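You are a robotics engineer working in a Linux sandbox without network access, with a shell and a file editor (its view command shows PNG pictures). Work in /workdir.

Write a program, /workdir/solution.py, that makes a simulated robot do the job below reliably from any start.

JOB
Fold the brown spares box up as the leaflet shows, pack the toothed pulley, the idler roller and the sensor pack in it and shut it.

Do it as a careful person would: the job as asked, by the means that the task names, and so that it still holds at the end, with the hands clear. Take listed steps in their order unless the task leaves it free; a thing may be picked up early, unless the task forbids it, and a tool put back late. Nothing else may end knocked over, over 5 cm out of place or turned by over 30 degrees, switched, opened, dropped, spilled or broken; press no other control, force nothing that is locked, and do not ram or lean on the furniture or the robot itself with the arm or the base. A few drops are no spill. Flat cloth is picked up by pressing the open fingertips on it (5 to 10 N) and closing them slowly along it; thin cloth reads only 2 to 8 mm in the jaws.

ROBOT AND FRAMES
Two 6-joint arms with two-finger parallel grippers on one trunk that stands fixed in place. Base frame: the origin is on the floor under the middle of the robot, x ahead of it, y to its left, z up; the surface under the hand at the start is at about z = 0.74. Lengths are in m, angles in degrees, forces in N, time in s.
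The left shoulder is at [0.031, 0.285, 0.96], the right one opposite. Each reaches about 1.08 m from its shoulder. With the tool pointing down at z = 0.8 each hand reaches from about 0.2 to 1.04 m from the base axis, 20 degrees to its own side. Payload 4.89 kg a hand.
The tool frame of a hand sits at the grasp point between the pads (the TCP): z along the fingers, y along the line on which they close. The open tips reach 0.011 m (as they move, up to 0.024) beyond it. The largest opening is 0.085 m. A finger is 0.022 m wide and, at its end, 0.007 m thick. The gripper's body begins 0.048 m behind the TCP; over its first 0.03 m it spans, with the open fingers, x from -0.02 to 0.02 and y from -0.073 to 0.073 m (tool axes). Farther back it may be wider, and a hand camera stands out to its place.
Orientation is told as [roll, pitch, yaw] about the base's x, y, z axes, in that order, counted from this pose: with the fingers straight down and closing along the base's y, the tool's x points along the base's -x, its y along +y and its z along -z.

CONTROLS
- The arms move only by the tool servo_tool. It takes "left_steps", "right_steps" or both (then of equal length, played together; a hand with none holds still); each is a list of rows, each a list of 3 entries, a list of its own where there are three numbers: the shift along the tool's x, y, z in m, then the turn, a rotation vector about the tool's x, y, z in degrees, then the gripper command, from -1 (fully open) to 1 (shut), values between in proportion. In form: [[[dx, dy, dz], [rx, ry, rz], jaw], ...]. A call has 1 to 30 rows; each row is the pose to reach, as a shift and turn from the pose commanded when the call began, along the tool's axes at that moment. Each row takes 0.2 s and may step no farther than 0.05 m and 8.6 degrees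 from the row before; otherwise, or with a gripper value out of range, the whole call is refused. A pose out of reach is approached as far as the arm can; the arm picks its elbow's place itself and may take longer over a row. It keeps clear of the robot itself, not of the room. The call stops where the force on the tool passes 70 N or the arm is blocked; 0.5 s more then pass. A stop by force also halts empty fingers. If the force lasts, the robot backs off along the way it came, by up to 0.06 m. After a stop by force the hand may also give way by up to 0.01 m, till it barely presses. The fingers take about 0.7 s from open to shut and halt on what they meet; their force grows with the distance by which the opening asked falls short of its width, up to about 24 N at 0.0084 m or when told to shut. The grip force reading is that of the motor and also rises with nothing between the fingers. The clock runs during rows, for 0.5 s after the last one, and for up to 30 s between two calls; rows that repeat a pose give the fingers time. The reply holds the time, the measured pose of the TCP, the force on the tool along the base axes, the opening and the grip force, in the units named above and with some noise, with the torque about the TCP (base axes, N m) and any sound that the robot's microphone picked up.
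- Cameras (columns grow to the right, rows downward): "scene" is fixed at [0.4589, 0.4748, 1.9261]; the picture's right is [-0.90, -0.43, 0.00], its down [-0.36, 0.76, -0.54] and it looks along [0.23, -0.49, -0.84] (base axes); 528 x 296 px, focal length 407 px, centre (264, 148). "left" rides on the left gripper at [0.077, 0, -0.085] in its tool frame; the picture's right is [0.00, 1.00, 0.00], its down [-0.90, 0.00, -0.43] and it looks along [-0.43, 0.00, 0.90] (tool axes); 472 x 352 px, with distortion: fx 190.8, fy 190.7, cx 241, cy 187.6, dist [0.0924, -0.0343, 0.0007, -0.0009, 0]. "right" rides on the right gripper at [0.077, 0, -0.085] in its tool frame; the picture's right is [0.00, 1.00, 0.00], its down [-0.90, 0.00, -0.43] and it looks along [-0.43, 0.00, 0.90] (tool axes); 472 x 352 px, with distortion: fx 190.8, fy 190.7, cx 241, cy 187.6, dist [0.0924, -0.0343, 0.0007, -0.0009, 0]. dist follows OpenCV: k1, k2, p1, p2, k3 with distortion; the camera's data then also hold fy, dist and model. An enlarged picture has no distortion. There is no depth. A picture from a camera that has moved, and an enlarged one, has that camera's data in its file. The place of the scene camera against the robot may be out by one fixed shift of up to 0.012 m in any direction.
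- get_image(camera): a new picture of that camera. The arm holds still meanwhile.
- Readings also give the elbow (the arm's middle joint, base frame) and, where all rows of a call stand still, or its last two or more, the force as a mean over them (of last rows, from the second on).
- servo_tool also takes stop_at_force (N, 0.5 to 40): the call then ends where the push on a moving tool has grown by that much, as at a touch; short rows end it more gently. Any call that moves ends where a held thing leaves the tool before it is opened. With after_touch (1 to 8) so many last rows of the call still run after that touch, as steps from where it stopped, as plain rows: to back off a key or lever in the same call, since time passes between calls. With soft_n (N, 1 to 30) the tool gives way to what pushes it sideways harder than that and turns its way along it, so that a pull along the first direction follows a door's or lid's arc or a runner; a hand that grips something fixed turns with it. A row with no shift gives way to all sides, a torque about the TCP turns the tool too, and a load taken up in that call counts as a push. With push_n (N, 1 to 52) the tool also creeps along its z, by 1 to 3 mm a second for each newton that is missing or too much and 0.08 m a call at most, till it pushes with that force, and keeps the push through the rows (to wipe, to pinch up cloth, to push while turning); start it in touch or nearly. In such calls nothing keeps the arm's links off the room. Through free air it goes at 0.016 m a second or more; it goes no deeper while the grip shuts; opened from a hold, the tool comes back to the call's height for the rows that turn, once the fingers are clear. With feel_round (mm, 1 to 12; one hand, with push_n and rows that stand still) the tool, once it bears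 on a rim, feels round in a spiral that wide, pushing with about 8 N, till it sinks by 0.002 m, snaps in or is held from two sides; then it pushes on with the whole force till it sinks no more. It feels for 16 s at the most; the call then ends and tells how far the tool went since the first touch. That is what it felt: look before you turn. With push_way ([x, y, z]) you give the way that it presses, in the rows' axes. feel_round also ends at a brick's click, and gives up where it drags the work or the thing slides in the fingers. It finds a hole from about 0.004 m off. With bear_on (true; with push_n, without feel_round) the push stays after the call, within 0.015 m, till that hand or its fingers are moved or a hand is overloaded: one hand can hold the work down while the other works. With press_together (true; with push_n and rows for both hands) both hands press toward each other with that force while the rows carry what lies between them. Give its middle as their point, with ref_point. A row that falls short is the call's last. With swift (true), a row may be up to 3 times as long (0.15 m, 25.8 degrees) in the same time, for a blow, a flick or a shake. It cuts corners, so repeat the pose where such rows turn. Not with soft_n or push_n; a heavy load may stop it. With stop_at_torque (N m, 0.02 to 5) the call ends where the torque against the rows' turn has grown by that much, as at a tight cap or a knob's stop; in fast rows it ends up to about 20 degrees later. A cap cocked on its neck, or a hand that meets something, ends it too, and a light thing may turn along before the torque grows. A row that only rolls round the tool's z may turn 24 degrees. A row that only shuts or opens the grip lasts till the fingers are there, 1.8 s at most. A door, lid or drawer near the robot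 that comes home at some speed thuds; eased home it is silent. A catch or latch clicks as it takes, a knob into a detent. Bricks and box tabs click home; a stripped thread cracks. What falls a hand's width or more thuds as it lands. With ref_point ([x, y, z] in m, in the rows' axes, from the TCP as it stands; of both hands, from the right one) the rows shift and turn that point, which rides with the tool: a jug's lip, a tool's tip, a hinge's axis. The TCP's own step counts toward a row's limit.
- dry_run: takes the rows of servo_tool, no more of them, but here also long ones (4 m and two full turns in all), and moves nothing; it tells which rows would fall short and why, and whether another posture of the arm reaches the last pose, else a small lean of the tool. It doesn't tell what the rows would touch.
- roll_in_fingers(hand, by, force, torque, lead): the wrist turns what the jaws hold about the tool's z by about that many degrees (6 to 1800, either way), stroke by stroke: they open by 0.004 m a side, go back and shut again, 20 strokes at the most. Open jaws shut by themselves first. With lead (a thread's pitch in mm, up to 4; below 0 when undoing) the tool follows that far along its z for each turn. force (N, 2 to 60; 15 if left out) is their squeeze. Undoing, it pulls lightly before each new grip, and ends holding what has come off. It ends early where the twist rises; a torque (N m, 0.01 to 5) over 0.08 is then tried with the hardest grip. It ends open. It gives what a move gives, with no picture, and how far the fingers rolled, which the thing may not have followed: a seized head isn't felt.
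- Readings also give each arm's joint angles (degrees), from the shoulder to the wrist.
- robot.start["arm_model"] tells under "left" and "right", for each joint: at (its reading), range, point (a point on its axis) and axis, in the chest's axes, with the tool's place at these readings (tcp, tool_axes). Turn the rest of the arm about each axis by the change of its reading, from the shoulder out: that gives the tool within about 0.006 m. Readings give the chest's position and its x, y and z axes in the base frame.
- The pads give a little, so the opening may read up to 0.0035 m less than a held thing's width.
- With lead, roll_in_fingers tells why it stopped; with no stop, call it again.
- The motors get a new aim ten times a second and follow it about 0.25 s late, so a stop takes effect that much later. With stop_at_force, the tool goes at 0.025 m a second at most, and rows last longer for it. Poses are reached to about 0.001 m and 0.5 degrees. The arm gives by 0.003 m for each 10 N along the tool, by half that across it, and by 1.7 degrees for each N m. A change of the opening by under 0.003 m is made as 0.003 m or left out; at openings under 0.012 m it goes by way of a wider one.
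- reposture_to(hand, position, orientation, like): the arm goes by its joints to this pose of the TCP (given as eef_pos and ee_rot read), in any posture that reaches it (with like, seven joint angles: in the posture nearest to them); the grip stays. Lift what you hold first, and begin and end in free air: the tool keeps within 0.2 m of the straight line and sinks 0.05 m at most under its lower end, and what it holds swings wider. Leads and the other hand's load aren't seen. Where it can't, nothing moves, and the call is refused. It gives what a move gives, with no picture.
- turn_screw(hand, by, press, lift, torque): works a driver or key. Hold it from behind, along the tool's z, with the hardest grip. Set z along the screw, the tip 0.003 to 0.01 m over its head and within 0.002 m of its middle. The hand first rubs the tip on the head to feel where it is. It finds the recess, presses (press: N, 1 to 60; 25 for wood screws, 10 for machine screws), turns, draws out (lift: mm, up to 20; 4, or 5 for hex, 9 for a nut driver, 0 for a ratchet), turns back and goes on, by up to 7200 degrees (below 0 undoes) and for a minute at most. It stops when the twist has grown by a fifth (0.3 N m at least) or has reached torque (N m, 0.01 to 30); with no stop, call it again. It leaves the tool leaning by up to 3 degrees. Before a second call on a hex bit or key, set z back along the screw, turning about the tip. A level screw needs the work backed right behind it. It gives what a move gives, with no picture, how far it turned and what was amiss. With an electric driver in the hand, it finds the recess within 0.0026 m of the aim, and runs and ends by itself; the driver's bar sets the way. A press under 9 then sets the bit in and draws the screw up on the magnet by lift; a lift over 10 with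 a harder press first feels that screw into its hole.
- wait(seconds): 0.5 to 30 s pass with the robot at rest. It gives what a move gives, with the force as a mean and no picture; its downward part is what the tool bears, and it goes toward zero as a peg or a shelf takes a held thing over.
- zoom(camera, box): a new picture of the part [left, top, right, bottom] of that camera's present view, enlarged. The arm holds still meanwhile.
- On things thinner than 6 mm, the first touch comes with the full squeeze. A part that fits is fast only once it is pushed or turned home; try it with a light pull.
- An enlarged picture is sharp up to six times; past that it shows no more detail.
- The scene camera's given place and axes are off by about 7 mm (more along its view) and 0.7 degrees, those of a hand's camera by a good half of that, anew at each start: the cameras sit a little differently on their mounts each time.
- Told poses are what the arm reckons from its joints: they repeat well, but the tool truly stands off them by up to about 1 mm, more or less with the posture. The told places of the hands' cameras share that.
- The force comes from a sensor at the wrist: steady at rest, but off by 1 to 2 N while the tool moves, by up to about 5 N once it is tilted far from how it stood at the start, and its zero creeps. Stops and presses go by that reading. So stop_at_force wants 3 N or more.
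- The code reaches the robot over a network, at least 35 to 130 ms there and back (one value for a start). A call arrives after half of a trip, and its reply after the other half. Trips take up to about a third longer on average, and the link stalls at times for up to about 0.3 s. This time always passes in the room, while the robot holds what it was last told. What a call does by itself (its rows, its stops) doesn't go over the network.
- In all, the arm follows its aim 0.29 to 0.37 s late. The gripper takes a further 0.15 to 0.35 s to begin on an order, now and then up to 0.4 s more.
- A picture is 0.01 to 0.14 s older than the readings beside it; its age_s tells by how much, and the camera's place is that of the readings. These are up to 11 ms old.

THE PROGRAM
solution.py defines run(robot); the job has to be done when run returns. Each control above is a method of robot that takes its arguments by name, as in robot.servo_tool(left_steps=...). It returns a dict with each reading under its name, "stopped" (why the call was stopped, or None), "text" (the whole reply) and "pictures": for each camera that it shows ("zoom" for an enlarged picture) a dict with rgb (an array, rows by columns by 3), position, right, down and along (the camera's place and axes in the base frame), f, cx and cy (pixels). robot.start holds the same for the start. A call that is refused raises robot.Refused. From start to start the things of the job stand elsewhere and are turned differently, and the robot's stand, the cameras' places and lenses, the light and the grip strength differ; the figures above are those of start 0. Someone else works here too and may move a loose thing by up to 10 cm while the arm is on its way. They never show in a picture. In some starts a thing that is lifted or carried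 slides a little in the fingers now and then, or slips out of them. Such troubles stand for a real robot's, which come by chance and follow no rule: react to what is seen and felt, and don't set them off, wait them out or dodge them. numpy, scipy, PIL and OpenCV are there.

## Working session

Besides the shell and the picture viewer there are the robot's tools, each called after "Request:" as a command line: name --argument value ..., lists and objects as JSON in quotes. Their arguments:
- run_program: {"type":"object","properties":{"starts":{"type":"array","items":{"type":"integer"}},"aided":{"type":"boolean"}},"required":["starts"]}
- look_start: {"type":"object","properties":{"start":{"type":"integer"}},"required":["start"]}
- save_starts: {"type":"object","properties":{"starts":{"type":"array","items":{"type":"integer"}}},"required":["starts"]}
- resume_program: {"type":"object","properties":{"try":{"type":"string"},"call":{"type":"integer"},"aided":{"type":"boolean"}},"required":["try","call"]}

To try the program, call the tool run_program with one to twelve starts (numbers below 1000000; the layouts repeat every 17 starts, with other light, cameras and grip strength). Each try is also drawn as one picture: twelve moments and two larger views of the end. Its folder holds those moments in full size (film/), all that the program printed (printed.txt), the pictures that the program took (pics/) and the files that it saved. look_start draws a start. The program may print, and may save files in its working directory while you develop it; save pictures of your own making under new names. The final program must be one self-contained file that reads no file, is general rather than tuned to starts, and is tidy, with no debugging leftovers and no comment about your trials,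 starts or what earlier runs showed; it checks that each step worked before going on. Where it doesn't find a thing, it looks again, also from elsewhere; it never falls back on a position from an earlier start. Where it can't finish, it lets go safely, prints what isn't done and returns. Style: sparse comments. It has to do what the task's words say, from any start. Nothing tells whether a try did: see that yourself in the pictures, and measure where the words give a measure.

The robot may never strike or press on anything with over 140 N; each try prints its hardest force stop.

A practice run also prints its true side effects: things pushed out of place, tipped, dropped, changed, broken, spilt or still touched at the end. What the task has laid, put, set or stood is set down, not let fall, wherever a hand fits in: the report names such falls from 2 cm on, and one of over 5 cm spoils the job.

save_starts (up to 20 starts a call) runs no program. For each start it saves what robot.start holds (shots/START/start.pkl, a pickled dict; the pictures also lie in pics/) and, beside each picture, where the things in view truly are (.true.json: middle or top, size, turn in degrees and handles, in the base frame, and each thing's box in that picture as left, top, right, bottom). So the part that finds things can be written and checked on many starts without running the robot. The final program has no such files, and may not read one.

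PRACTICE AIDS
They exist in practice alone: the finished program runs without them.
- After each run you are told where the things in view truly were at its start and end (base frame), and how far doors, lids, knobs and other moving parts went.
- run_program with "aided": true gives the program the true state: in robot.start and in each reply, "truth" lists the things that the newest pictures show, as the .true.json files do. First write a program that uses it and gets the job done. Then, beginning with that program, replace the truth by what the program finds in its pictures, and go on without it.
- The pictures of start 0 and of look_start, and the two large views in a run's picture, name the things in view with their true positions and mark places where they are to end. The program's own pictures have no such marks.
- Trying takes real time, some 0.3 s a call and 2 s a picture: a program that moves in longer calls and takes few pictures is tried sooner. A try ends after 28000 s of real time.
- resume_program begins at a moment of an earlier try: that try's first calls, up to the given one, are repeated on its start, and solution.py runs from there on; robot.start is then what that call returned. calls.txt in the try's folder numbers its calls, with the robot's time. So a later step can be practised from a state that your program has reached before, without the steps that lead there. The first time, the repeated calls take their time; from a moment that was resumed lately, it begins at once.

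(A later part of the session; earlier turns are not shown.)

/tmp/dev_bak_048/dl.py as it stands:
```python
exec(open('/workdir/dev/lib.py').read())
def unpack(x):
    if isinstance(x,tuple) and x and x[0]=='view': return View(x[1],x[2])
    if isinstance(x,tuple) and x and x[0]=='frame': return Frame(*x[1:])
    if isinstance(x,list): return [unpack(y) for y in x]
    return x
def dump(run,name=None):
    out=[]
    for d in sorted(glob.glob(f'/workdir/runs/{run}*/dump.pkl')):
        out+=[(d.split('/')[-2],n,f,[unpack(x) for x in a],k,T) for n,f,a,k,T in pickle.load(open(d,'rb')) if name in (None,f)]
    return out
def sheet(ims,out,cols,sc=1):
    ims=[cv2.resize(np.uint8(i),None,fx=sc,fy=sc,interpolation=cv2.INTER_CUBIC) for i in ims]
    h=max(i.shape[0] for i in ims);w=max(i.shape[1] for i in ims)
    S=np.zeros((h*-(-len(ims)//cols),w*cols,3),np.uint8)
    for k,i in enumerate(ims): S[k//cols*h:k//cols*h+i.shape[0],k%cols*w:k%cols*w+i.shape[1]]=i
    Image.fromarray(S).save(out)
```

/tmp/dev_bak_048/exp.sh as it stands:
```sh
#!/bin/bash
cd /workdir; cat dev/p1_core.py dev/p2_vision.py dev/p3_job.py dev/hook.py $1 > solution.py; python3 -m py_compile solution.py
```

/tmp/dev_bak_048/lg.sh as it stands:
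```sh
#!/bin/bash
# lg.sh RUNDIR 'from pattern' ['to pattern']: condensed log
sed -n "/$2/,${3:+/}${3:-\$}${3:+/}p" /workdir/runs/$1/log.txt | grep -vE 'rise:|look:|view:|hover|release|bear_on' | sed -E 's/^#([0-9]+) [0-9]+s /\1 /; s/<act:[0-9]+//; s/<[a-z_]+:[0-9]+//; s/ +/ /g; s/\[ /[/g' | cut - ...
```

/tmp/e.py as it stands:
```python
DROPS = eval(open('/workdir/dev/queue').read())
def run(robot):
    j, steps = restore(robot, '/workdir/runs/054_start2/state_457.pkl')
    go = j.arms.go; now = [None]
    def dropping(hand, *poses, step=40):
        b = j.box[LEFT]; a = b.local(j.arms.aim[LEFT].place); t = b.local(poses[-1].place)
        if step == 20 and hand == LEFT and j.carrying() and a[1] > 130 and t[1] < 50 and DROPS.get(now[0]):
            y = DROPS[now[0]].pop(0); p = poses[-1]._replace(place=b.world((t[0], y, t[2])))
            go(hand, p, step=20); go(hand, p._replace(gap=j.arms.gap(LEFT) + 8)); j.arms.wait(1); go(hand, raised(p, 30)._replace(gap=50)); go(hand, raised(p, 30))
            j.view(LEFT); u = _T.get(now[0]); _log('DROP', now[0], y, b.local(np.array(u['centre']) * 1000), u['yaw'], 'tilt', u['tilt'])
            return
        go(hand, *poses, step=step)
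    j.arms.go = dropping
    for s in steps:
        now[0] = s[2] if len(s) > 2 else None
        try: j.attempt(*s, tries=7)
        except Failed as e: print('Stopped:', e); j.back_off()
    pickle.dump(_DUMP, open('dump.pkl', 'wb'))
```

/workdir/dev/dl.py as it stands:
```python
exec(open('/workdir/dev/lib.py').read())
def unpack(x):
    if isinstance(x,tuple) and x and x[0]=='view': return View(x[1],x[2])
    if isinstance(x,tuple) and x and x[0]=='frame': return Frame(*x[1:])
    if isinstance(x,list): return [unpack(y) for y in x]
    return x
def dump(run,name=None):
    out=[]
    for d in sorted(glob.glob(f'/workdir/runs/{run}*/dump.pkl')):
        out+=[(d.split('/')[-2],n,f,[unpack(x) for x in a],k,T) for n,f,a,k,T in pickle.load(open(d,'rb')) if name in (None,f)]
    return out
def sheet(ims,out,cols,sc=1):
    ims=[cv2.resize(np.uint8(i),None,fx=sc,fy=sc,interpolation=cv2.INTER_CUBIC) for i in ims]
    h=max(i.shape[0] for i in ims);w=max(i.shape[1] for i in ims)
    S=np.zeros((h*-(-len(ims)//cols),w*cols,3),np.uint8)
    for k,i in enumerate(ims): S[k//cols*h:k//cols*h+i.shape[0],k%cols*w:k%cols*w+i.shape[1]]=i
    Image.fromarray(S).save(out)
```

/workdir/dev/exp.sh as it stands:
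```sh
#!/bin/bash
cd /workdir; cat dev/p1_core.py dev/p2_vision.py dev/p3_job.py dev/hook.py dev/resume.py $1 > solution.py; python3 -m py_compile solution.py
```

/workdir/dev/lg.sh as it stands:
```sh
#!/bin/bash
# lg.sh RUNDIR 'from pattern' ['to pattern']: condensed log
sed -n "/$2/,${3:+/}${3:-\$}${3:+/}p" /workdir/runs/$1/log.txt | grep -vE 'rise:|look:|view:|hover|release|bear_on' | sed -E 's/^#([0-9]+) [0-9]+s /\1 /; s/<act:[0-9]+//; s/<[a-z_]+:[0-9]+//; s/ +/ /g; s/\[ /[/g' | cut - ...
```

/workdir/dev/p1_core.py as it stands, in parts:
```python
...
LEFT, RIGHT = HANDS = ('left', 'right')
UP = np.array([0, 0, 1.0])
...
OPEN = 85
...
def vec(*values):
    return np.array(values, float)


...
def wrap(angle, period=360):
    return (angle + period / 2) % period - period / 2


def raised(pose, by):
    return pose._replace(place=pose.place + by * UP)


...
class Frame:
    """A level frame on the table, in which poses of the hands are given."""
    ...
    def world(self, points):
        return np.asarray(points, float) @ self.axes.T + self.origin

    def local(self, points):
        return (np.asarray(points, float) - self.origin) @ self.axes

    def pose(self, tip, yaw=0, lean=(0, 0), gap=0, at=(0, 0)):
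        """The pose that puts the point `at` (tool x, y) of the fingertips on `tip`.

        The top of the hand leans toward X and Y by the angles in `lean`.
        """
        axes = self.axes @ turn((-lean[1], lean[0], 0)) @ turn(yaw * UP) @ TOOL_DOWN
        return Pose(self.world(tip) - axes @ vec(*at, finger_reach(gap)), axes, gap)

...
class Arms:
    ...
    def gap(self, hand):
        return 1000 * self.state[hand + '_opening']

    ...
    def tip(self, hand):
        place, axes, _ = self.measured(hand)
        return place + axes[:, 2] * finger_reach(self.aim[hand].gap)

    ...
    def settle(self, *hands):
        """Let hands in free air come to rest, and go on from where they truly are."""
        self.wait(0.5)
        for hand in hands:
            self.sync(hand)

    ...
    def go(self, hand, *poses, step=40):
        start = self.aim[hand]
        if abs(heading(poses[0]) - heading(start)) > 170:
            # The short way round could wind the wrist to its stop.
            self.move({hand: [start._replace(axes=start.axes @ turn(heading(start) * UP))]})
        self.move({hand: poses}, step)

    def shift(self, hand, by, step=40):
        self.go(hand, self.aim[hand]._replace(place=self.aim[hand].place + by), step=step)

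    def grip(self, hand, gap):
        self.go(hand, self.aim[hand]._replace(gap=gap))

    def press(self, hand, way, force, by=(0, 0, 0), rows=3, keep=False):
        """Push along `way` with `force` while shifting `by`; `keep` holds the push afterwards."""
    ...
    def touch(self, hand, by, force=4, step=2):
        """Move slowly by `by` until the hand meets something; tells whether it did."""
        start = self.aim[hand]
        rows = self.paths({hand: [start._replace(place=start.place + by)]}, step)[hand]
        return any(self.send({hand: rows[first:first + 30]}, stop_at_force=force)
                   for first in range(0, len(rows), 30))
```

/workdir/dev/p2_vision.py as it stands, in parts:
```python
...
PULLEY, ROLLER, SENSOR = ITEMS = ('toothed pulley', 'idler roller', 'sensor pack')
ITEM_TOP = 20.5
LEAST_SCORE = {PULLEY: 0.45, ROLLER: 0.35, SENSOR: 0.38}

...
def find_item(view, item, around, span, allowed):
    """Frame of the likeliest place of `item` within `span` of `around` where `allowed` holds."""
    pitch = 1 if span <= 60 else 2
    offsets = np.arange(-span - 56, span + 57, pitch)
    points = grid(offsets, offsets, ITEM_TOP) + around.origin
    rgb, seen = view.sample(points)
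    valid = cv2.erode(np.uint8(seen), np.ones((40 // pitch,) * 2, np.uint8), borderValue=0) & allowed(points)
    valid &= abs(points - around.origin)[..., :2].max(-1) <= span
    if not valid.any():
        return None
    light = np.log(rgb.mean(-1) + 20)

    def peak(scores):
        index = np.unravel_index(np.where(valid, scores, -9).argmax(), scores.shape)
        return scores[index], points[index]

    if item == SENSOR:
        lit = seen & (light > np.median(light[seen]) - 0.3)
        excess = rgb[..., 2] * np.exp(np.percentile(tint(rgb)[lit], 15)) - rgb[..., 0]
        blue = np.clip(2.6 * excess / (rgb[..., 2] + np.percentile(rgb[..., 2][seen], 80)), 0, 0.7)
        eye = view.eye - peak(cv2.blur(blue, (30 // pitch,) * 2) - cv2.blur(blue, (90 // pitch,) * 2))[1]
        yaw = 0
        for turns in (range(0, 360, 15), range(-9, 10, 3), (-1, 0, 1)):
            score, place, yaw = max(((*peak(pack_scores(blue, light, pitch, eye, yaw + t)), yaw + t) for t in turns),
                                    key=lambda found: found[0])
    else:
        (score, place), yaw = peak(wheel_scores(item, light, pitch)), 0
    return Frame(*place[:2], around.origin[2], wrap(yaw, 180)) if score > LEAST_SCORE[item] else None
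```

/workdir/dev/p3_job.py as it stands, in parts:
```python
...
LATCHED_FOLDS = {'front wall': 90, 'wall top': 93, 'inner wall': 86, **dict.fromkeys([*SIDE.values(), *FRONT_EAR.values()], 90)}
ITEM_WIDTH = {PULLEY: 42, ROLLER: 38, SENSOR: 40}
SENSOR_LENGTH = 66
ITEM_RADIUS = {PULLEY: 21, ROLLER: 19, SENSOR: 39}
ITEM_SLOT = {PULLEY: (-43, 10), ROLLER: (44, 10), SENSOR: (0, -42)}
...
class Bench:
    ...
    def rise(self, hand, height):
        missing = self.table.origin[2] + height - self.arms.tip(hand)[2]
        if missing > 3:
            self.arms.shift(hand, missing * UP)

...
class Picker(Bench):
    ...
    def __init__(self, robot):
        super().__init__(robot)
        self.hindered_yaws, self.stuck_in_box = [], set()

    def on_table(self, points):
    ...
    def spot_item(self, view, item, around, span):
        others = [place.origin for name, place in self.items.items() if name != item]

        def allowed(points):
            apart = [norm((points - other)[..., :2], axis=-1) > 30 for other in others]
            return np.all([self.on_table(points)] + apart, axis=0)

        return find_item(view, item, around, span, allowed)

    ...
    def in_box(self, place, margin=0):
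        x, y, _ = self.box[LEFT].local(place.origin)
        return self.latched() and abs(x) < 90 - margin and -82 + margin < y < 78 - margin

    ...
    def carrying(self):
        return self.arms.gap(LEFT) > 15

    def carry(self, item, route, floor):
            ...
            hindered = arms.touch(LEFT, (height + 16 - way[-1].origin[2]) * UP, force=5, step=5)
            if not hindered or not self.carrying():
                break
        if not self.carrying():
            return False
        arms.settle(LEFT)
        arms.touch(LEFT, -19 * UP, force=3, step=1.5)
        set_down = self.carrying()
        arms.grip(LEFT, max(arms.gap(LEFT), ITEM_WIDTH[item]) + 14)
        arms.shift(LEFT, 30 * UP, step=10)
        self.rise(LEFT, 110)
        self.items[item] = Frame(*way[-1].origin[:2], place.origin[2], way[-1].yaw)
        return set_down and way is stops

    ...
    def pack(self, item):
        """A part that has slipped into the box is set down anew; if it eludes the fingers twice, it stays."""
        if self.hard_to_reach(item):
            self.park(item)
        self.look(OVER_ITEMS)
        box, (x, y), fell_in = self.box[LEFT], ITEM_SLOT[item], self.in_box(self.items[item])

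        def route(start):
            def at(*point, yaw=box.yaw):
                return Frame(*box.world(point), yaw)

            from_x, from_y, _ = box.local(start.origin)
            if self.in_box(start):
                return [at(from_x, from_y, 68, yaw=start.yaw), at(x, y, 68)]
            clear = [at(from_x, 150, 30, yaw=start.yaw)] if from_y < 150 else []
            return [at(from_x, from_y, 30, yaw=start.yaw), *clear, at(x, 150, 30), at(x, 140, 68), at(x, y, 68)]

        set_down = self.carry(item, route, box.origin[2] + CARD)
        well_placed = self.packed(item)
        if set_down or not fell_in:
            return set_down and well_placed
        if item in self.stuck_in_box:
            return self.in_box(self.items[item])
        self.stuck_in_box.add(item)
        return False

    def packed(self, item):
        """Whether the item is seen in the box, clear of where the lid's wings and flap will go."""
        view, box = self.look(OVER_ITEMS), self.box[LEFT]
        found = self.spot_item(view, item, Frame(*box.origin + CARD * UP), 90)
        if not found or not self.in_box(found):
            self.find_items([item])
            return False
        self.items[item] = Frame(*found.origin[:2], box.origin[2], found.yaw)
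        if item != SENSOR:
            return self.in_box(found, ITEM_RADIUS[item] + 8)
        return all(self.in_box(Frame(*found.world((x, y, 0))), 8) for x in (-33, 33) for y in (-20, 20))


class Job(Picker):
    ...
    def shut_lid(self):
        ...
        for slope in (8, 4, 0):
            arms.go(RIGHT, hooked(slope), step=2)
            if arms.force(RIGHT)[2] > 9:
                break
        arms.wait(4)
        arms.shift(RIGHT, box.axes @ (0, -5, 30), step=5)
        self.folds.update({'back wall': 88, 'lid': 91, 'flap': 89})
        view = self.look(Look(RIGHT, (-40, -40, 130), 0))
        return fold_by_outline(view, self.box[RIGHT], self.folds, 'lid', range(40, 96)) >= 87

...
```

```bash
cd /workdir/dev; cat > /tmp/s4.py <<'E'
exec(open('/workdir/dev/dl.py').read())
from multiprocessing import Pool
class Spy(float):
    def __lt__(s,o): Spy.last=float(o); return float(s)<o
    __array_priority__=100; __array_ufunc__=None
LEAST_SCORE[SENSOR]=Spy(0.38)
D=[d for r in ('058','054') for d in dump(r,'find_item') if d[3][1]==SENSOR and d[3][3]==300]
def one(i):
    run,n,_,a,k,T=D[i]; v,item,ar,span,_=a; t=T[item]; c=np.array(t['centre'])*1000
    edge=ar.origin[0]-200
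    ok=lambda p:(p[...,0]>edge)&(p[...,1]<480)
    f=find_item(v,item,ar,span,ok); s=Spy.last
    g=find_item(v,item,ar,span,lambda p:ok(p)&(norm((p-c)[...,:2],axis=-1)>65))
    return run,n,round(s,2),round(Spy.last,2),c[:2].round(),ar.origin[:2].round(), g and g.origin[:2]
with Pool(2) as p: R=p.map(one,range(len(D)))
for r in sorted(R,key=lambda r:r[2])[:8]: print(r)
print()
for r in sorted(R,key=lambda r:-r[3])[:6]: print(r)
E
time python3 /tmp/s4.py
```

```text
('058_start25', 103, 0.38, 0.22, array([835., 216.]), array([808., 170.]), None)
('058_start28', 522, 0.4, 0.24, array([784., 203.]), array([698., 170.]), None)
('058_start28', 86, 0.41, 0.24, array([784., 203.]), array([698., 170.]), None)
('058_start25', 85, 0.43, 0.22, array([835., 216.]), array([808., 170.]), None)
('058_start25', 522, 0.43, 0.22, array([835., 216.]), array([808., 170.]), None)
('058_start28', 68, 0.43, 0.24, array([784., 203.]), array([698., 170.]), None)
('058_start25', 67, 0.44, 0.23, array([835., 216.]), array([808., 170.]), None)
('058_start28', 24, 0.44, 0.24, array([840., 108.]), array([698., 170.]), None)

('054_start16', 24, 0.62, 0.26, array([651., 130.]), array([656., 170.]), None)
('054_start16', 65, 0.62, 0.26, array([638., 170.]), array([656., 170.]), None)
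('054_start16', 497, 0.67, 0.26, array([638., 170.]), array([656., 170.]), None)
('054_start2', 24, 0.6, 0.26, array([844., 145.]), array([654., 170.]), None)
('054_start2', 457, 0.59, 0.25, array([844., 145.]), array([654., 170.]), None)
('058_start18', 49, 0.55, 0.24, array([861., 224.]), array([806., 170.]), None)
real	1m41.862s
user	3m7.175s
sys	0m1.256s
```

```bash
cd /workdir/dev; cat > /tmp/s5.py <<'E'
exec(open('/workdir/dev/dl.py').read())
ims=[]
for r,n in (('058_start25',103),('058_start28',522),('054_start16',24)):
    d=[d for d in dump(r,'find_item') if d[3][1]==SENSOR and d[1]==n][0]; ims.append(d[3][0].rgb)
sheet(ims,'/tmp/m.png',3)
E
python3 /tmp/s5.py
```

```text
(no output)
```

View /tmp/m.png

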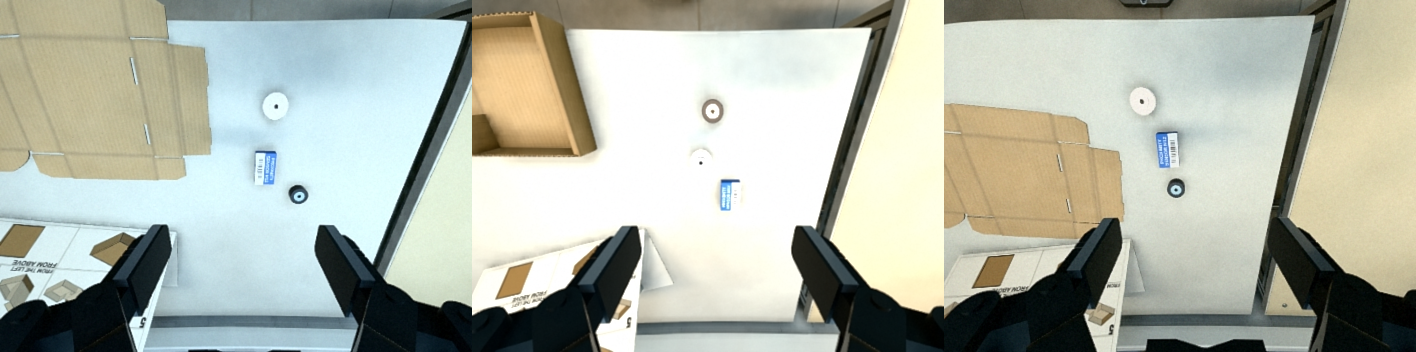

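```bash
cd /workdir/dev; sed -i 's/SENSOR: 0.38}/SENSOR: 0.32}/' p2_vision.py; cat > /tmp/s4.py <<'E'
exec(open('/workdir/dev/dl.py').read())
import sys
class Spy(float):
    def __lt__(s,o): Spy.last=float(o); return float(s)<o
    __array_priority__=100; __array_ufunc__=None
for it in (PULLEY,ROLLER):
  LEAST_SCORE[it]=Spy(0)
  R=[]
  for run,n,_,a,k,T in [d for r in sys.argv[1:] for d in dump(r,'find_item') if d[3][1]==it]:
    v,item,ar,span,_=a; t=T[item]; c=np.array(t['centre'])*1000
    edge=ar.origin[0]-200 if span==300 else 430
    oth=[np.array(T[o]['centre'])*1000 for o in ITEMS if o!=it and o in T]
    ok=lambda p:(p[...,0]>edge)&(p[...,1]<480)&np.all([norm((p-o)[...,:2],axis=-1)>30 for o in oth],0)
    Spy.last=-1; f=find_item(v,item,ar,span,lambda p:norm((p-c)[...,:2],axis=-1)<8); s=Spy.last
    Spy.last=-1; g=find_item(v,item,ar,span,lambda p:ok(p)&(norm((p-c)[...,:2],axis=-1)>30))
    R.append((run[3:],n,span,round(s,2),round(Spy.last,2),g and tuple(g.origin[:2].round().astype(int).tolist())))
  print(it,len(R))
  for r in [r for r in sorted(R,key=lambda r:r[3]) if r[3]>-1][:6]: print('  low',r)
  for r in sorted(R,key=lambda r:-r[4])[:4]: print('  false',r)
E
time python3 /tmp/s4.py 058 054
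```

```text
toothed pulley 194
  low ('_start2', 24, 300, 0.45, 0.16, (462, 458))
  low ('_start2', 457, 300, 0.45, 0.1, (464, 458))
  low ('_start17', 24, 300, 0.5, 0.19, (558, 308))
  low ('_start30', 141, 300, 0.5, 0.21, (616, 456))
  low ('_start30', 87, 300, 0.55, 0.12, (614, 456))
  low ('_start30', 24, 300, 0.56, 0.13, (614, 456))
  false ('_start46', 78, 300, 1.69, 0.51, (710, 236))
  false ('_start46', 24, 300, 1.61, 0.49, (708, 238))
  false ('_start46', 60, 300, 1.74, 0.48, (708, 238))
  false ('_start28', 86, 300, 0.87, 0.46, (746, 216))
idler roller 197
  low ('_start2', 457, 300, 0.43, 0.0, (628, 360))
  low ('_start18', 67, 300, 0.44, 0.03, (824, 234))
  low ('_start18', 531, 300, 0.44, 0.04, (824, 234))
  low ('_start14', 535, 90, 0.44, -0.02, None)
  low ('_start16', 553, 90, 0.44, -0.03, None)
  low ('_start2', 24, 300, 0.44, 0.0, (884, 146))
  false ('_start20', 24, 300, 0.77, 0.06, (612, 460))
  false ('_start43', 123, 300, 0.93, 0.05, (564, 416))
  false ('_start7', 474, 300, 0.92, 0.05, (616, 366))
  false ('_start18', 531, 300, 0.44, 0.04, (824, 234))
real	0m51.155s
user	0m49.369s
sys	0m1.450s
```

```bash
cd /workdir; dev/lg.sh 059_start2 'False #484' 'True #525' | grep -v fit_box | cut -c1-140 | head -32
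```

```text
== pack the toothed pulley -> False #484 FL=57 LID=6 NW=95 FWg=96 WT=93 FW=90 IW=86 BW=26 NB=92 FS=90 FB=89 NS=90
== pack the toothed pulley
488 home_in:920 L[-54.1 39.3 156.5] F[0.1 -0.5 -0.3] g85 
 find_item toothed pulley span 130 [506.7 -112.5] 0 true [0.507, -0.112, 0.753] -13.0 tilt 180
491 home_in:925 L[-44.1 29.8 75.4] F[-0. 0.2 0.2] g85 
 find_item toothed pulley span 30 [505.7 -112.5] 0 true [0.507, -0.112, 0.753] -13.0 tilt 180
494 pick:943 L[-45.6 29.8 69.7] F[0.4 -0.2 -0.2] g56 
496 pick:945 L[-45. 29.5 13.3] F[0.2 -0.5 0.5] g56 STOP stopped in row 13 (left hand): the force on the tool changed 
 find_item toothed pulley span 90 [506.7 -112.5] 0 true [0.507, -0.112, 0.753] -13.0 tilt 180
== pack the toothed pulley -> False #500 FL=57 LID=6 NW=95 FWg=96 WT=93 FW=90 IW=86 BW=26 NB=92 FS=90 FB=89 NS=90
== pack the toothed pulley
504 home_in:920 L[-54.4 40.2 155.9] F[0.5 -0.1 -0.5] g85 
 find_item toothed pulley span 130 [506.7 -112.5] 0 true [0.507, -0.112, 0.753] -13.0 tilt 180
507 home_in:925 L[-44.1 30.1 75.7] F[0.1 -0.4 -0.1] g85 
 find_item toothed pulley span 30 [505.7 -112.5] 0 true [0.507, -0.112, 0.753] -13.0 tilt 180
510 pick:943 L[-45.7 29.7 69.6] F[0.2 -0.2 -0.2] g56 NF=90 
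512 pick:945 L[-45. 29.3 10.1] F[0.4 -0.4 0.9] g56 STOP stopped in row 13 (left hand): the force on the tool changed 
513 pick:949 L[-45.4 29.6 7.6] F[-0.7 0.3 6.5] g42 box[6.2 -5.2] 
514 carry:972 L[-45.6 29.7 69.7] F[0.3 -0.3 -1.1] g42 
515 carry:972 L[-43.9 9.5 69.8] F[0.1 0.3 -0.9] g42 
517 carry:976 L[-43.6 9.7 21.2] F[0.1 0. -0.3] g42 
519 carry:982 L[-43.6 9.5 7.6] F[0.1 -0.4 -0.2] g42 STOP stopped in row 11 (left hand): the force on the tool changed 
520 carry:984 L[-43.7 9.5 12.6] F[0.1 -0.3 0.1] g56 
521 carry:985 L[-44.1 9.9 42.3] F[0.3 0. -0.7] g56 
 find_item toothed pulley span 90 [508.5 -132.3] 0 true [0.508, -0.133, 0.753] -58.0 tilt 180
== pack the toothed pulley -> True #525 FL=57 LID=6 NW=95 FWg=96 WT=93 FW=90 IW=86 BW=26 NB=92 FS=90 FB=89 NS=90 NF=90
```

```bash
cd /workdir/dev; python3 - <<'E'
def sub(path, old, new):
    s=open(path).read(); assert s.count(old)==1,(path,old,s.count(old)); open(path,'w').write(s.replace(old,new))
P='p3_job.py'
sub(P,'''        self.hindered_yaws, self.stuck_in_box = [], set()
''','''        self.hindered_yaws = []
''')
sub(P,'''        """A part that has slipped into the box is set down anew; if it eludes the fingers twice, it stays."""''','''        """A part that has slipped into the box is taken up once more and set down properly."""''')
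sub(P,'''        well_placed = self.packed(item)
        if set_down or not fell_in:
            return set_down and well_placed
        if item in self.stuck_in_box:
            return self.in_box(self.items[item])
        self.stuck_in_box.add(item)
        return False
''','''        if not set_down and self.in_box(Frame(*self.arms.tip(LEFT))):
            self.topple(x)
        return self.packed(item) and (set_down or fell_in)

    def topple(self, x):
        """A part that slips over the front wall may land on edge against it: feel for it and draw it over."""
        arms, box = self.arms, self.box[LEFT]
        self.rise(LEFT, 110)
        arms.go(LEFT, box.pose((x, 64, 110)), box.pose((x, 64, 85)))
        arms.settle(LEFT)
        if arms.touch(LEFT, -55 * UP, step=2.5):
            arms.press(LEFT, -UP, 4, rows=4)
            arms.shift(LEFT, box.axes @ (0, -28, 0), step=3)
        self.rise(LEFT, 110)
''')
sub(P,'''ITEM_WIDTH = {PULLEY: 42, ROLLER: 38, SENSOR: 40}
SENSOR_LENGTH = 66
''','''ITEM_SIZE = {PULLEY: vec(42, 42), ROLLER: vec(38, 38), SENSOR: vec(66, 40)}
''')
sub(P,'''        others = [place.origin for name, place in self.items.items() if name != item]

        def allowed(points):
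            apart = [norm((points - other)[..., :2], axis=-1) > 30 for other in others]
''','''        def allowed(points):
            apart = [(abs(other.local(points)[..., :2]) > ITEM_SIZE[name] / 2 + 9).any(-1)
                     for name, other in self.items.items() if name != item]
''')
sub(P,'''        if item == SENSOR:
            choices = [(place.yaw, ITEM_WIDTH[item], 0), (wrap(place.yaw + 90, 180), SENSOR_LENGTH, 8)]
        else:
            choices = [(natural + aside, ITEM_WIDTH[item], abs(aside) / 30) for aside in range(-90, 90, 15)]
''','''        length, width = ITEM_SIZE[item]
        if item == SENSOR:
            choices = [(place.yaw, width, 0), (wrap(place.yaw + 90, 180), length, 8)]
        else:
            choices = [(natural + aside, width, abs(aside) / 30) for aside in range(-90, 90, 15)]
''')
sub(P,'max(arms.gap(LEFT), ITEM_WIDTH[item]) + 14','max(arms.gap(LEFT), ITEM_SIZE[item][1]) + 14')
sub(P,'''        return all(self.in_box(Frame(*found.world((x, y, 0))), 8) for x in (-33, 33) for y in (-20, 20))''',
'''        length, width = ITEM_SIZE[item] / 2
        return all(self.in_box(Frame(*found.world((x, y, 0))), 8) for x in (-length, length) for y in (-width, width))''')
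sub('p2_vision.py','{PULLEY: 0.45, ROLLER: 0.35, SENSOR: 0.32}','{PULLEY: 0.4, ROLLER: 0.3, SENSOR: 0.32}')
sub(P,"'lid', range(40, 96)) >= 87","'lid', range(40, 96)) >= 88")
E
sed -i "s/ok=lambda p:(p\[...,0\]>edge)&(p\[...,1\]<480)&np.all(\[norm((p-o)\[...,:2\],axis=-1)>30 for o in oth\],0)/ok=lambda p:(p[...,0]>edge)\&(p[...,1]<480)\&np.all([(abs(Frame(*np.array(T[o]['centre'])*1000,T[o]['yaw']).local(p)[...,:2])>ITEM_SIZE[o]\/2+9).any(-1) for o in ITEMS if o!=it and o in T],0)/" /tmp/s4.py; head -c 600 lib.py; python3 /tmp/s4.py 058 054 | grep -v low
echo '{PULLEY:[71,68],ROLLER:[68,74],SENSOR:[96,70,15]}' > queue; ./exp.sh /tmp/e.py
```

```text
import pickle,json,glob,time
exec(open('/workdir/dev/p1_core.py').read()+open('/workdir/dev/p2_vision.py').read())
np.set_printoptions(precision=2,suppress=True,linewidth=200)
EDGE=[540,620,430,460,440,400,555,400,600,550,480,500,500,600,550,450,450]
NAME={'right side':'near side','left side':'far side','right front ear':'near front ear','left front ear':'far front ear','right back ear':'near back ear','left back ear':'far back ear','right lid wing':'near wing','left lid wing':'far wing','lid flap':'flap'}
MID={'near side':(-118,0),'far side':(118,0),'front wall':(0,113),'wall top':(0,142.9),'Traceback (most recent call last):
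  File "/tmp/s4.py", line 15, in <module>
    Spy.last=-1; g=find_item(v,item,ar,span,lambda p:ok(p)&(norm((p-c)[...,:2],axis=-1)>30))
                   ~~~~~~~~~^^^^^^^^^^^^^^^^^^^^^^^^^^^^^^^^^^^^^^^^^^^^^^^^^^^^^^^^^^^^^^^^
  File "<string>", line 558, in find_item
  File "/tmp/s4.py", line 15, in <lambda>
    Spy.last=-1; g=find_item(v,item,ar,span,lambda p:ok(p)&(norm((p-c)[...,:2],axis=-1)>30))
                                                     ~~^^^
  File "/tmp/s4.py", line 13, in <lambda>
    ok=lambda p:(p[...,0]>edge)&(p[...,1]<480)&np.all([(abs(Frame(*np.array(T[o]['centre'])*1000,T[o]['yaw']).local(p)[...,:2])>ITEM_SIZE[o]/2+9).any(-1) for o in ITEMS if o!=it and o in T],0)
                                                                                                                                ^^^^^^^^^
NameError: name 'ITEM_SIZE' is not defined
```

Request:
resume_program --try "054_start2" --call 457 --aided true

```text
start 2: the program ran to its end; ended at 1334 s after 388 calls; force stops 0; side effects: spares sensor was dropped, not set down; spares pulley was dropped, not set down; spares idler was dropped, not set down; toothed pulley was let fall 6 cm into its place; idler roller was let fall 6 cm into its place; sensor pack was let fall 5 cm into its place; picture: runs/060_start2/film.png
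truly, at the start (base frame, m): brown spares box middle [0.596, -0.085, 0.741], turned 166.0 degrees; toothed pulley middle [0.705, 0.247, 0.75], turned 14.0 degrees; brown spares box inside top [0.595, -0.087, 0.743], turned 166.0 degrees; idler roller middle [0.585, 0.245, 0.75], turned 175.0 degrees; sensor pack middle [0.844, 0.145, 0.75], turned 96.0 degrees; brown spares box left back ear middle [0.683, -0.223, 0.741], turned to 0.0 degrees (shut 90.0, open 0.0); brown spares box inner wall middle [0.637, 0.082, 0.741], turned to -0.0 degrees (shut 90.0, open 0.0); brown spares box left lid wing middle [0.646, -0.329, 0.741], turned to 0.0 degrees (shut 90.0, open 0.0); brown spares box back wall middle [0.568, -0.195, 0.741], turned to -0.0 degrees (shut 90.0, open 0.0); brown spares box wall top middle [0.63, 0.054, 0.741], turned to -0.0 degrees (shut 90.0, open 0.0); brown spares box left side middle [0.711, -0.114, 0.741], turned to 0.0 degrees (shut 90.0, open 0.0); brown spares box lid middle [0.542, -0.3, 0.741], turned to 0.0 degrees (shut 90.0, open 0.0); brown spares box front wall middle [0.623, 0.025, 0.741], turned to -0.0 degrees (shut 90.0, open 0.0); brown spares box right front ear middle [0.508, 0.053, 0.741], turned to -0.0 degrees (shut 90.0, open 0.0); brown spares box lid flap middle [0.517, -0.4, 0.741], turned to 0.0 degrees (shut 90.0, open 0.0); brown spares box right back ear middle [0.454, -0.166, 0.741], turned to 0.0 degrees (shut 90.0, open 0.0)
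truly, at the end (base frame, m): brown spares box middle [0.558, -0.148, 0.741], turned 179.0 degrees; toothed pulley middle [0.516, -0.126, 0.753], turned -19.0 degrees; brown spares box inside top [0.558, -0.149, 0.743], turned 179.0 degrees; idler roller middle [0.608, -0.116, 0.762], turned 179.0 degrees; sensor pack middle [0.557, -0.09, 0.763], turned 172.0 degrees; brown spares box back wall middle [0.556, -0.235, 0.768], turned to 87.6 degrees (shut 90.0, open 0.0); brown spares box right back ear middle [0.493, -0.229, 0.768], turned to 89.5 degrees (shut 90.0, open 0.0); brown spares box left back ear middle [0.618, -0.232, 0.768], turned to 89.5 degrees (shut 90.0, open 0.0); brown spares box wall top middle [0.56, -0.064, 0.794], turned to 92.7 degrees (shut 90.0, open 0.0); brown spares box front wall middle [0.56, -0.061, 0.768], turned to 89.5 degrees (shut 90.0, open 0.0); brown spares box inner wall middle [0.559, -0.068, 0.768], turned to 86.5 degrees (shut 90.0, open 0.0)
truly, parts that move: brown spares box left back ear turns from 90 (shut) to 0 (open) degrees: 0 at the start, 0 to 90.1 on the way, 89.5 at the end; brown spares box inner wall turns from 90 (shut) to 0 (open) degrees: -0 at the start, -0 to 86.5 on the way, 86.5 at the end; brown spares box left lid wing turns from 90 (shut) to 0 (open) degrees: 0 at the start, 0 to 96.2 on the way, 95.9 at the end; brown spares box back wall turns from 90 (shut) to 0 (open) degrees: -0 at the start, -0 to 90.5 on the way, 87.6 at the end; brown spares box wall top turns from 90 (shut) to 0 (open) degrees: -0 at the start, -0 to 92.8 on the way, 92.7 at the end; brown spares box left side turns from 90 (shut) to 0 (open) degrees: 0 at the start, 0 to 89.5 on the way, 89.5 at the end; brown spares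 box lid turns from 90 (shut) to 0 (open) degrees: 0 at the start, 0 to 91.8 on the way, 91.8 at the end; brown spares box front wall turns from 90 (shut) to 0 (open) degrees: -0 at the start, -0 to 89.5 on the way, 89.5 at the end
Stopped: not found: idler roller
Stopped: could not pack the sensor pack
```

```bash
cd /workdir; grep -E 'DROP|==.*->|short|find_item|topple' runs/060_start2/log.txt | grep -v 'find_items' | sed -E 's/ (FL|LID|NW|BW|NB|FB|FS|NS|FW|FWg|WT|IW|NF|FF)=[-0-9]+//g; s/find_item //; s/toothed |idler | pack//; s/ +/ /g; s/<[a-z_]+:[0-9]+//; s/STOP.*/STOP/; s/span //' | cut -c1-100 | uniq | head -75
```

```text
 pulley 130 [704. 246.] 0 true [0.705, 0.247, 0.75] 14.0 tilt 0
 pulley 30 [704. 247.] 0 true [0.705, 0.247, 0.75] 14.0 tilt 0
DROP pulley 71 [-39.9 27.5 13. ] -16.0 tilt 180
#481 838s rise:623 L[-42.9 70.9 110. ] F[ 0. -0.3 -0.9] g0 
#482 839s topple:1055 L[-43.1 63.5 85.5] F[ 0.4 -0.4 0.2] g0 
#484 846s topple:1057 L[-42.9 63.7 30.2] F[-0.3 -0.2 0. ] g0 
#485 847s rise:623 L[-43.3 64.1 110.2] F[ 0.3 0. -0.3] g0 
 pulley 90 [ 510.6 -114.4] 0 true [0.511, -0.115, 0.753] -16.0 tilt 180
== the toothed pulley -> False #488
 pulley 130 [ 510.6 -114.4] 0 true [0.511, -0.115, 0.753] -16.0 tilt 180
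 pulley 30 [ 510.6 -114.4] 0 true [0.511, -0.115, 0.753] -16.0 tilt 180
#501 864s rise:623 L[-39.9 28.5 110.1] F[ 0.3 -0.3 -0.9] g56 
#502 866s topple:1055 L[-43.4 64.4 85.2] F[-0.1 -0.4 -0.3] g0 
#504 872s topple:1057 L[-43.2 64.7 30.1] F[ 0.1 -0.4 -0.1] g0 
#505 873s rise:623 L[-42.7 64.4 110.4] F[ 0. -0.1 -0.8] g0 
 pulley 90 [ 510.8 -114.4] 0 true [0.511, -0.115, 0.753] -16.0 tilt 180
== the toothed pulley -> True #508
 roller 130 [582. 246.] 0 true [0.585, 0.245, 0.75] 175.0 tilt 0
 roller 30 [584. 246.] 0 true [0.585, 0.245, 0.75] 175.0 tilt 0
DROP roller 68 [44.7 60.9 22. ] 180.0 tilt 90
#532 908s rise:623 L[ 42.9 67.8 110.2] F[ 0.2 -0.4 -1.2] g0 
#533 909s topple:1055 L[43.9 64.5 85.1] F[ 0.1 -0.2 0. ] g0 
#535 915s topple:1057 L[44.6 63.9 39.4] F[-0.1 0.2 1.1] g0 STOP
#536 917s topple:1058 L[44.7 63.8 39.4] F[-0.2 0.3 4.1] g0 
#537 920s topple:1059 L[44.6 37.1 39.5] F[0.5 2.1 3.7] g0 
#538 921s rise:623 L[ 43.7 36.6 107.4] F[ 0.1 -0.5 -1. ] g0 
 roller 90 NONE true [0.595, -0.109, 0.761] 180.0 tilt 90
 roller 300 NONE true [0.595, -0.109, 0.761] 180.0 tilt 90
== the idler roller -> EXC Failed('not found: idler roller')
 sensor 130 [844. 146.] -83 true [0.844, 0.145, 0.75] 96.0 tilt 0
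 sensor 30 [845. 147.] -83 true [0.844, 0.145, 0.75] 96.0 tilt 0
DROP sensor 96 [ -3.8 130.9 10. ] -177.0 tilt 180
 sensor 90 NONE true [0.548, -0.012, 0.75] -177.0 tilt 180
 sensor 300 [546. -12.] 0 true [0.548, -0.012, 0.75] -177.0 tilt 180
== the sensor pack -> False #593
 sensor 130 [546. -12.] 0 true [0.548, -0.012, 0.75] -177.0 tilt 180
 sensor 30 [547. -12.] 4 true [0.548, -0.012, 0.75] -177.0 tilt 180
DROP sensor 70 [-2.1 59.8 23. ] 173.0 tilt 90
#618 1027s rise:623 L[ 0.1 69.4 110. ] F[-0.1 -0.3 -0.9] g0 
#619 1030s topple:1055 L[ 0.6 64.3 85.2] F[ 0. -0.4 -0.3] g0 
#621 1036s topple:1057 L[ 0.5 64.1 42.7] F[-0.9 -0.1 0.9] g0 STOP
#622 1037s topple:1058 L[ 0.4 64.1 42.7] F[-1.3 0.7 4.4] g0 
#623 1040s topple:1059 L[-0.2 36. 41.9] F[-1.8 -0.5 2.5] g0 
#624 1041s rise:623 L[ 0.2 36.5 109.2] F[ 0.1 -0.5 -1.2] g0 
 sensor 90 [553.2 -72.8] -4 true [0.55, -0.084, 0.763] 172.0 tilt 90
== the sensor pack -> False #627
 sensor 130 [553.2 -70.8] -6 true [0.55, -0.084, 0.763] 172.0 tilt 90
 sensor 30 [552.2 -66.8] -9 true [0.55, -0.084, 0.763] 172.0 tilt 90
 sensor 130 [552.2 -70.8] -5 true [0.55, -0.084, 0.763] 172.0 tilt 90
 sensor 30 [552.2 -66.8] -9 true [0.55, -0.084, 0.763] 172.0 tilt 90
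 sensor 130 [554.2 -70.8] -6 true [0.55, -0.084, 0.763] 172.0 tilt 90
 sensor 30 [553.2 -66.8] -9 true [0.55, -0.084, 0.763] 172.0 tilt 90
 sensor 130 [553.2 -70.8] -5 true [0.55, -0.084, 0.763] 172.0 tilt 90
 sensor 30 [550.2 -65.8] -13 true [0.55, -0.084, 0.763] 172.0 tilt 90
#658 1074s rise:623 L[ 0.8 72.5 109.9] F[ 0.2 -0.6 -0.5] g85 
#659 1077s topple:1055 L[ 0.4 64.2 85.3] F[-0.2 -0.4 -0.1] g0 
#661 1083s topple:1057 L[ 0.6 63.8 42.7] F[ 0.3 -0.6 0.6] g0 STOP
#662 1084s topple:1058 L[ 0.5 63.9 42.7] F[-0.3 0.2 4.7] g0 
#663 1087s topple:1059 L[-0.6 34.7 43.4] F[-2.8 -0.5 6. ] g0 box[ 1.8 -0.4] 
#664 1088s rise:623 L[ -0.1 36.1 107.7] F[-0.1 -0. -0.8] g0 
 sensor 90 [558.4 -75.5] -8 true [0.551, -0.086, 0.763] 172.0 tilt 90
== the sensor pack -> False #667
 sensor 130 [554.4 -71.5] -8 true [0.551, -0.086, 0.763] 172.0 tilt 90
 sensor 30 [552.4 -67.5] -13 true [0.551, -0.086, 0.763] 172.0 tilt 90
 sensor 130 [554.4 -71.5] -14 true [0.551, -0.086, 0.763] 172.0 tilt 90
 sensor 30 [551.4 -67.5] -9 true [0.551, -0.086, 0.763] 172.0 tilt 90
 sensor 130 [553.4 -71.5] -5 true [0.551, -0.086, 0.763] 172.0 tilt 90
 sensor 30 [552.4 -67.5] -13 true [0.551, -0.086, 0.763] 172.0 tilt 90
 sensor 130 [554.4 -71.5] -14 true [0.551, -0.086, 0.763] 172.0 tilt 90
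 sensor 30 [552.4 -67.5] -13 true [0.551, -0.086, 0.763] 172.0 tilt 90
#698 1120s rise:623 L[ 2.1 72.3 109.9] F[ 0.2 -0.5 -0.6] g85 
#699 1124s topple:1055 L[ 0.3 64.1 84.7] F[ 0.1 -0.2 0.1] g0 
#701 1129s topple:1057 L[-0. 64.2 42.8] F[ 0.2 -0.4 0.6] g0 STOP
#702 1131s topple:1058 L[-0. 64.2 42.8] F[-1. 0.6 4.8] g0 
#703 1133s topple:1059 L[-0.3 35.7 42.2] F[-0.1 -0.6 3.2] g0 box[ 1.7 -1.5] 
```

```bash
cd /workdir/dev; python3 - <<'E'
def sub(path, old, new):
    s=open(path).read(); assert s.count(old)==1,(path,old,s.count(old)); open(path,'w').write(s.replace(old,new))
P='p3_job.py'
s=open(P).read(); a=s.index('    def topple(self, x):'); b=s.index('    def packed(self, item):')
open(P,'w').write(s[:a]+'''    def lay_flat(self):
        """A part that slips over the front wall may land on edge against it: feel for it and tip it over."""
        arms, box = self.arms, self.box[LEFT]
        grasp = box.pose((0, 58, 16), -90, gap=40)
        self.rise(LEFT, 110)
        arms.go(LEFT, *[raised(grasp, by)._replace(gap=OPEN) for by in (90, 55)])
        arms.settle(LEFT)
        if not arms.touch(LEFT, -55 * UP, force=5, step=5):
            arms.grip(LEFT, 0)
            if self.carrying():
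                arms.go(LEFT, box.pose((0, 50, 17), -90), box.pose((0, 48, 17), -90, (0, -38)), step=4)
                arms.grip(LEFT, min(arms.gap(LEFT) + 16, OPEN))
        self.rise(LEFT, 110)

'''+s[b:])
sub(P,'self.topple(x)','self.lay_flat()')
sub(P,'at(x, 150, 30), at(x, 140, 68), at(x, y, 68)]','at(0, 150, 30), at(0, 140, 68), at(0, 30, 68), at(x, y, 68)]')
E
sed -i 's/ITEM_SIZE\[o\]/vec(*{PULLEY:(42,42),ROLLER:(38,38),SENSOR:(66,40)}[o])/' /tmp/s4.py;  python3 /tmp/s4.py 058 054 | grep -v low
echo '{PULLEY:[74,68],ROLLER:[68,30],SENSOR:[70,15]}' > queue; ./exp.sh /tmp/e.py
```

```text
toothed pulley 194
  false ('_start28', 86, 300, 0.87, 0.42, (516, 412))
  false ('_start7', 23, 300, 1.48, 0.42, (794, -46))
  false ('_start40', 122, 300, 0.62, 0.41, (566, 416))
  false ('_start7', 474, 300, 1.51, 0.41, (794, -44))
idler roller 197
  false ('_start20', 24, 300, 0.77, 0.06, (612, 460))
  false ('_start43', 123, 300, 0.93, 0.05, (564, 416))
  false ('_start7', 474, 300, 0.92, 0.05, (616, 366))
  false ('_start30', 123, 300, 0.67, 0.04, (1108, -62))
```

Request:
resume_program --try "054_start2" --call 457 --aided true

```text
start 2: the program ran to its end; ended at 1141 s after 226 calls; force stops 0; side effects: none; picture: runs/061_start2/film.png
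truly, at the start (base frame, m): brown spares box middle [0.596, -0.085, 0.741], turned 166.0 degrees; toothed pulley middle [0.705, 0.247, 0.75], turned 14.0 degrees; brown spares box inside top [0.595, -0.087, 0.743], turned 166.0 degrees; idler roller middle [0.585, 0.245, 0.75], turned 175.0 degrees; sensor pack middle [0.844, 0.145, 0.75], turned 96.0 degrees; brown spares box left back ear middle [0.683, -0.223, 0.741], turned to 0.0 degrees (shut 90.0, open 0.0); brown spares box inner wall middle [0.637, 0.082, 0.741], turned to -0.0 degrees (shut 90.0, open 0.0); brown spares box left lid wing middle [0.646, -0.329, 0.741], turned to 0.0 degrees (shut 90.0, open 0.0); brown spares box back wall middle [0.568, -0.195, 0.741], turned to -0.0 degrees (shut 90.0, open 0.0); brown spares box wall top middle [0.63, 0.054, 0.741], turned to -0.0 degrees (shut 90.0, open 0.0); brown spares box left side middle [0.711, -0.114, 0.741], turned to 0.0 degrees (shut 90.0, open 0.0); brown spares box lid middle [0.542, -0.3, 0.741], turned to 0.0 degrees (shut 90.0, open 0.0); brown spares box front wall middle [0.623, 0.025, 0.741], turned to -0.0 degrees (shut 90.0, open 0.0); brown spares box right front ear middle [0.508, 0.053, 0.741], turned to -0.0 degrees (shut 90.0, open 0.0); brown spares box lid flap middle [0.517, -0.4, 0.741], turned to 0.0 degrees (shut 90.0, open 0.0); brown spares box right back ear middle [0.454, -0.166, 0.741], turned to 0.0 degrees (shut 90.0, open 0.0)
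truly, at the end (base frame, m): brown spares box middle [0.552, -0.142, 0.741], turned 180.0 degrees; toothed pulley middle [0.499, -0.147, 0.753], turned 37.0 degrees; brown spares box inside top [0.552, -0.144, 0.743], turned 180.0 degrees; idler roller middle [0.602, -0.136, 0.753], turned 138.0 degrees; sensor pack middle [0.551, -0.115, 0.753], turned 177.0 degrees; brown spares box back wall middle [0.551, -0.23, 0.768], turned to 87.6 degrees (shut 90.0, open 0.0); brown spares box right back ear middle [0.489, -0.225, 0.768], turned to 89.5 degrees (shut 90.0, open 0.0); brown spares box wall top middle [0.552, -0.058, 0.794], turned to 92.7 degrees (shut 90.0, open 0.0); brown spares box left back ear middle [0.613, -0.226, 0.768], turned to 89.5 degrees (shut 90.0, open 0.0); brown spares box front wall middle [0.552, -0.055, 0.768], turned to 89.5 degrees (shut 90.0, open 0.0); brown spares box inner wall middle [0.552, -0.062, 0.768], turned to 86.5 degrees (shut 90.0, open 0.0)
truly, parts that move: brown spares box left back ear turns from 90 (shut) to 0 (open) degrees: 0 at the start, 0 to 90.4 on the way, 89.5 at the end; brown spares box inner wall turns from 90 (shut) to 0 (open) degrees: -0 at the start, -0 to 86.5 on the way, 86.5 at the end; brown spares box left lid wing turns from 90 (shut) to 0 (open) degrees: 0 at the start, 0 to 96.2 on the way, 96.1 at the end; brown spares box back wall turns from 90 (shut) to 0 (open) degrees: -0 at the start, -0 to 90.5 on the way, 87.6 at the end; brown spares box wall top turns from 90 (shut) to 0 (open) degrees: -0 at the start, -0 to 92.8 on the way, 92.7 at the end; brown spares box left side turns from 90 (shut) to 0 (open) degrees: 0 at the start, 0 to 89.5 on the way, 89.5 at the end; brown spares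 box lid turns from 90 (shut) to 0 (open) degrees: 0 at the start, 0 to 92.2 on the way, 92.2 at the end; brown spares box front wall turns from 90 (shut) to 0 (open) degrees: -0 at the start, -0 to 89.5 on the way, 89.5 at the end
```

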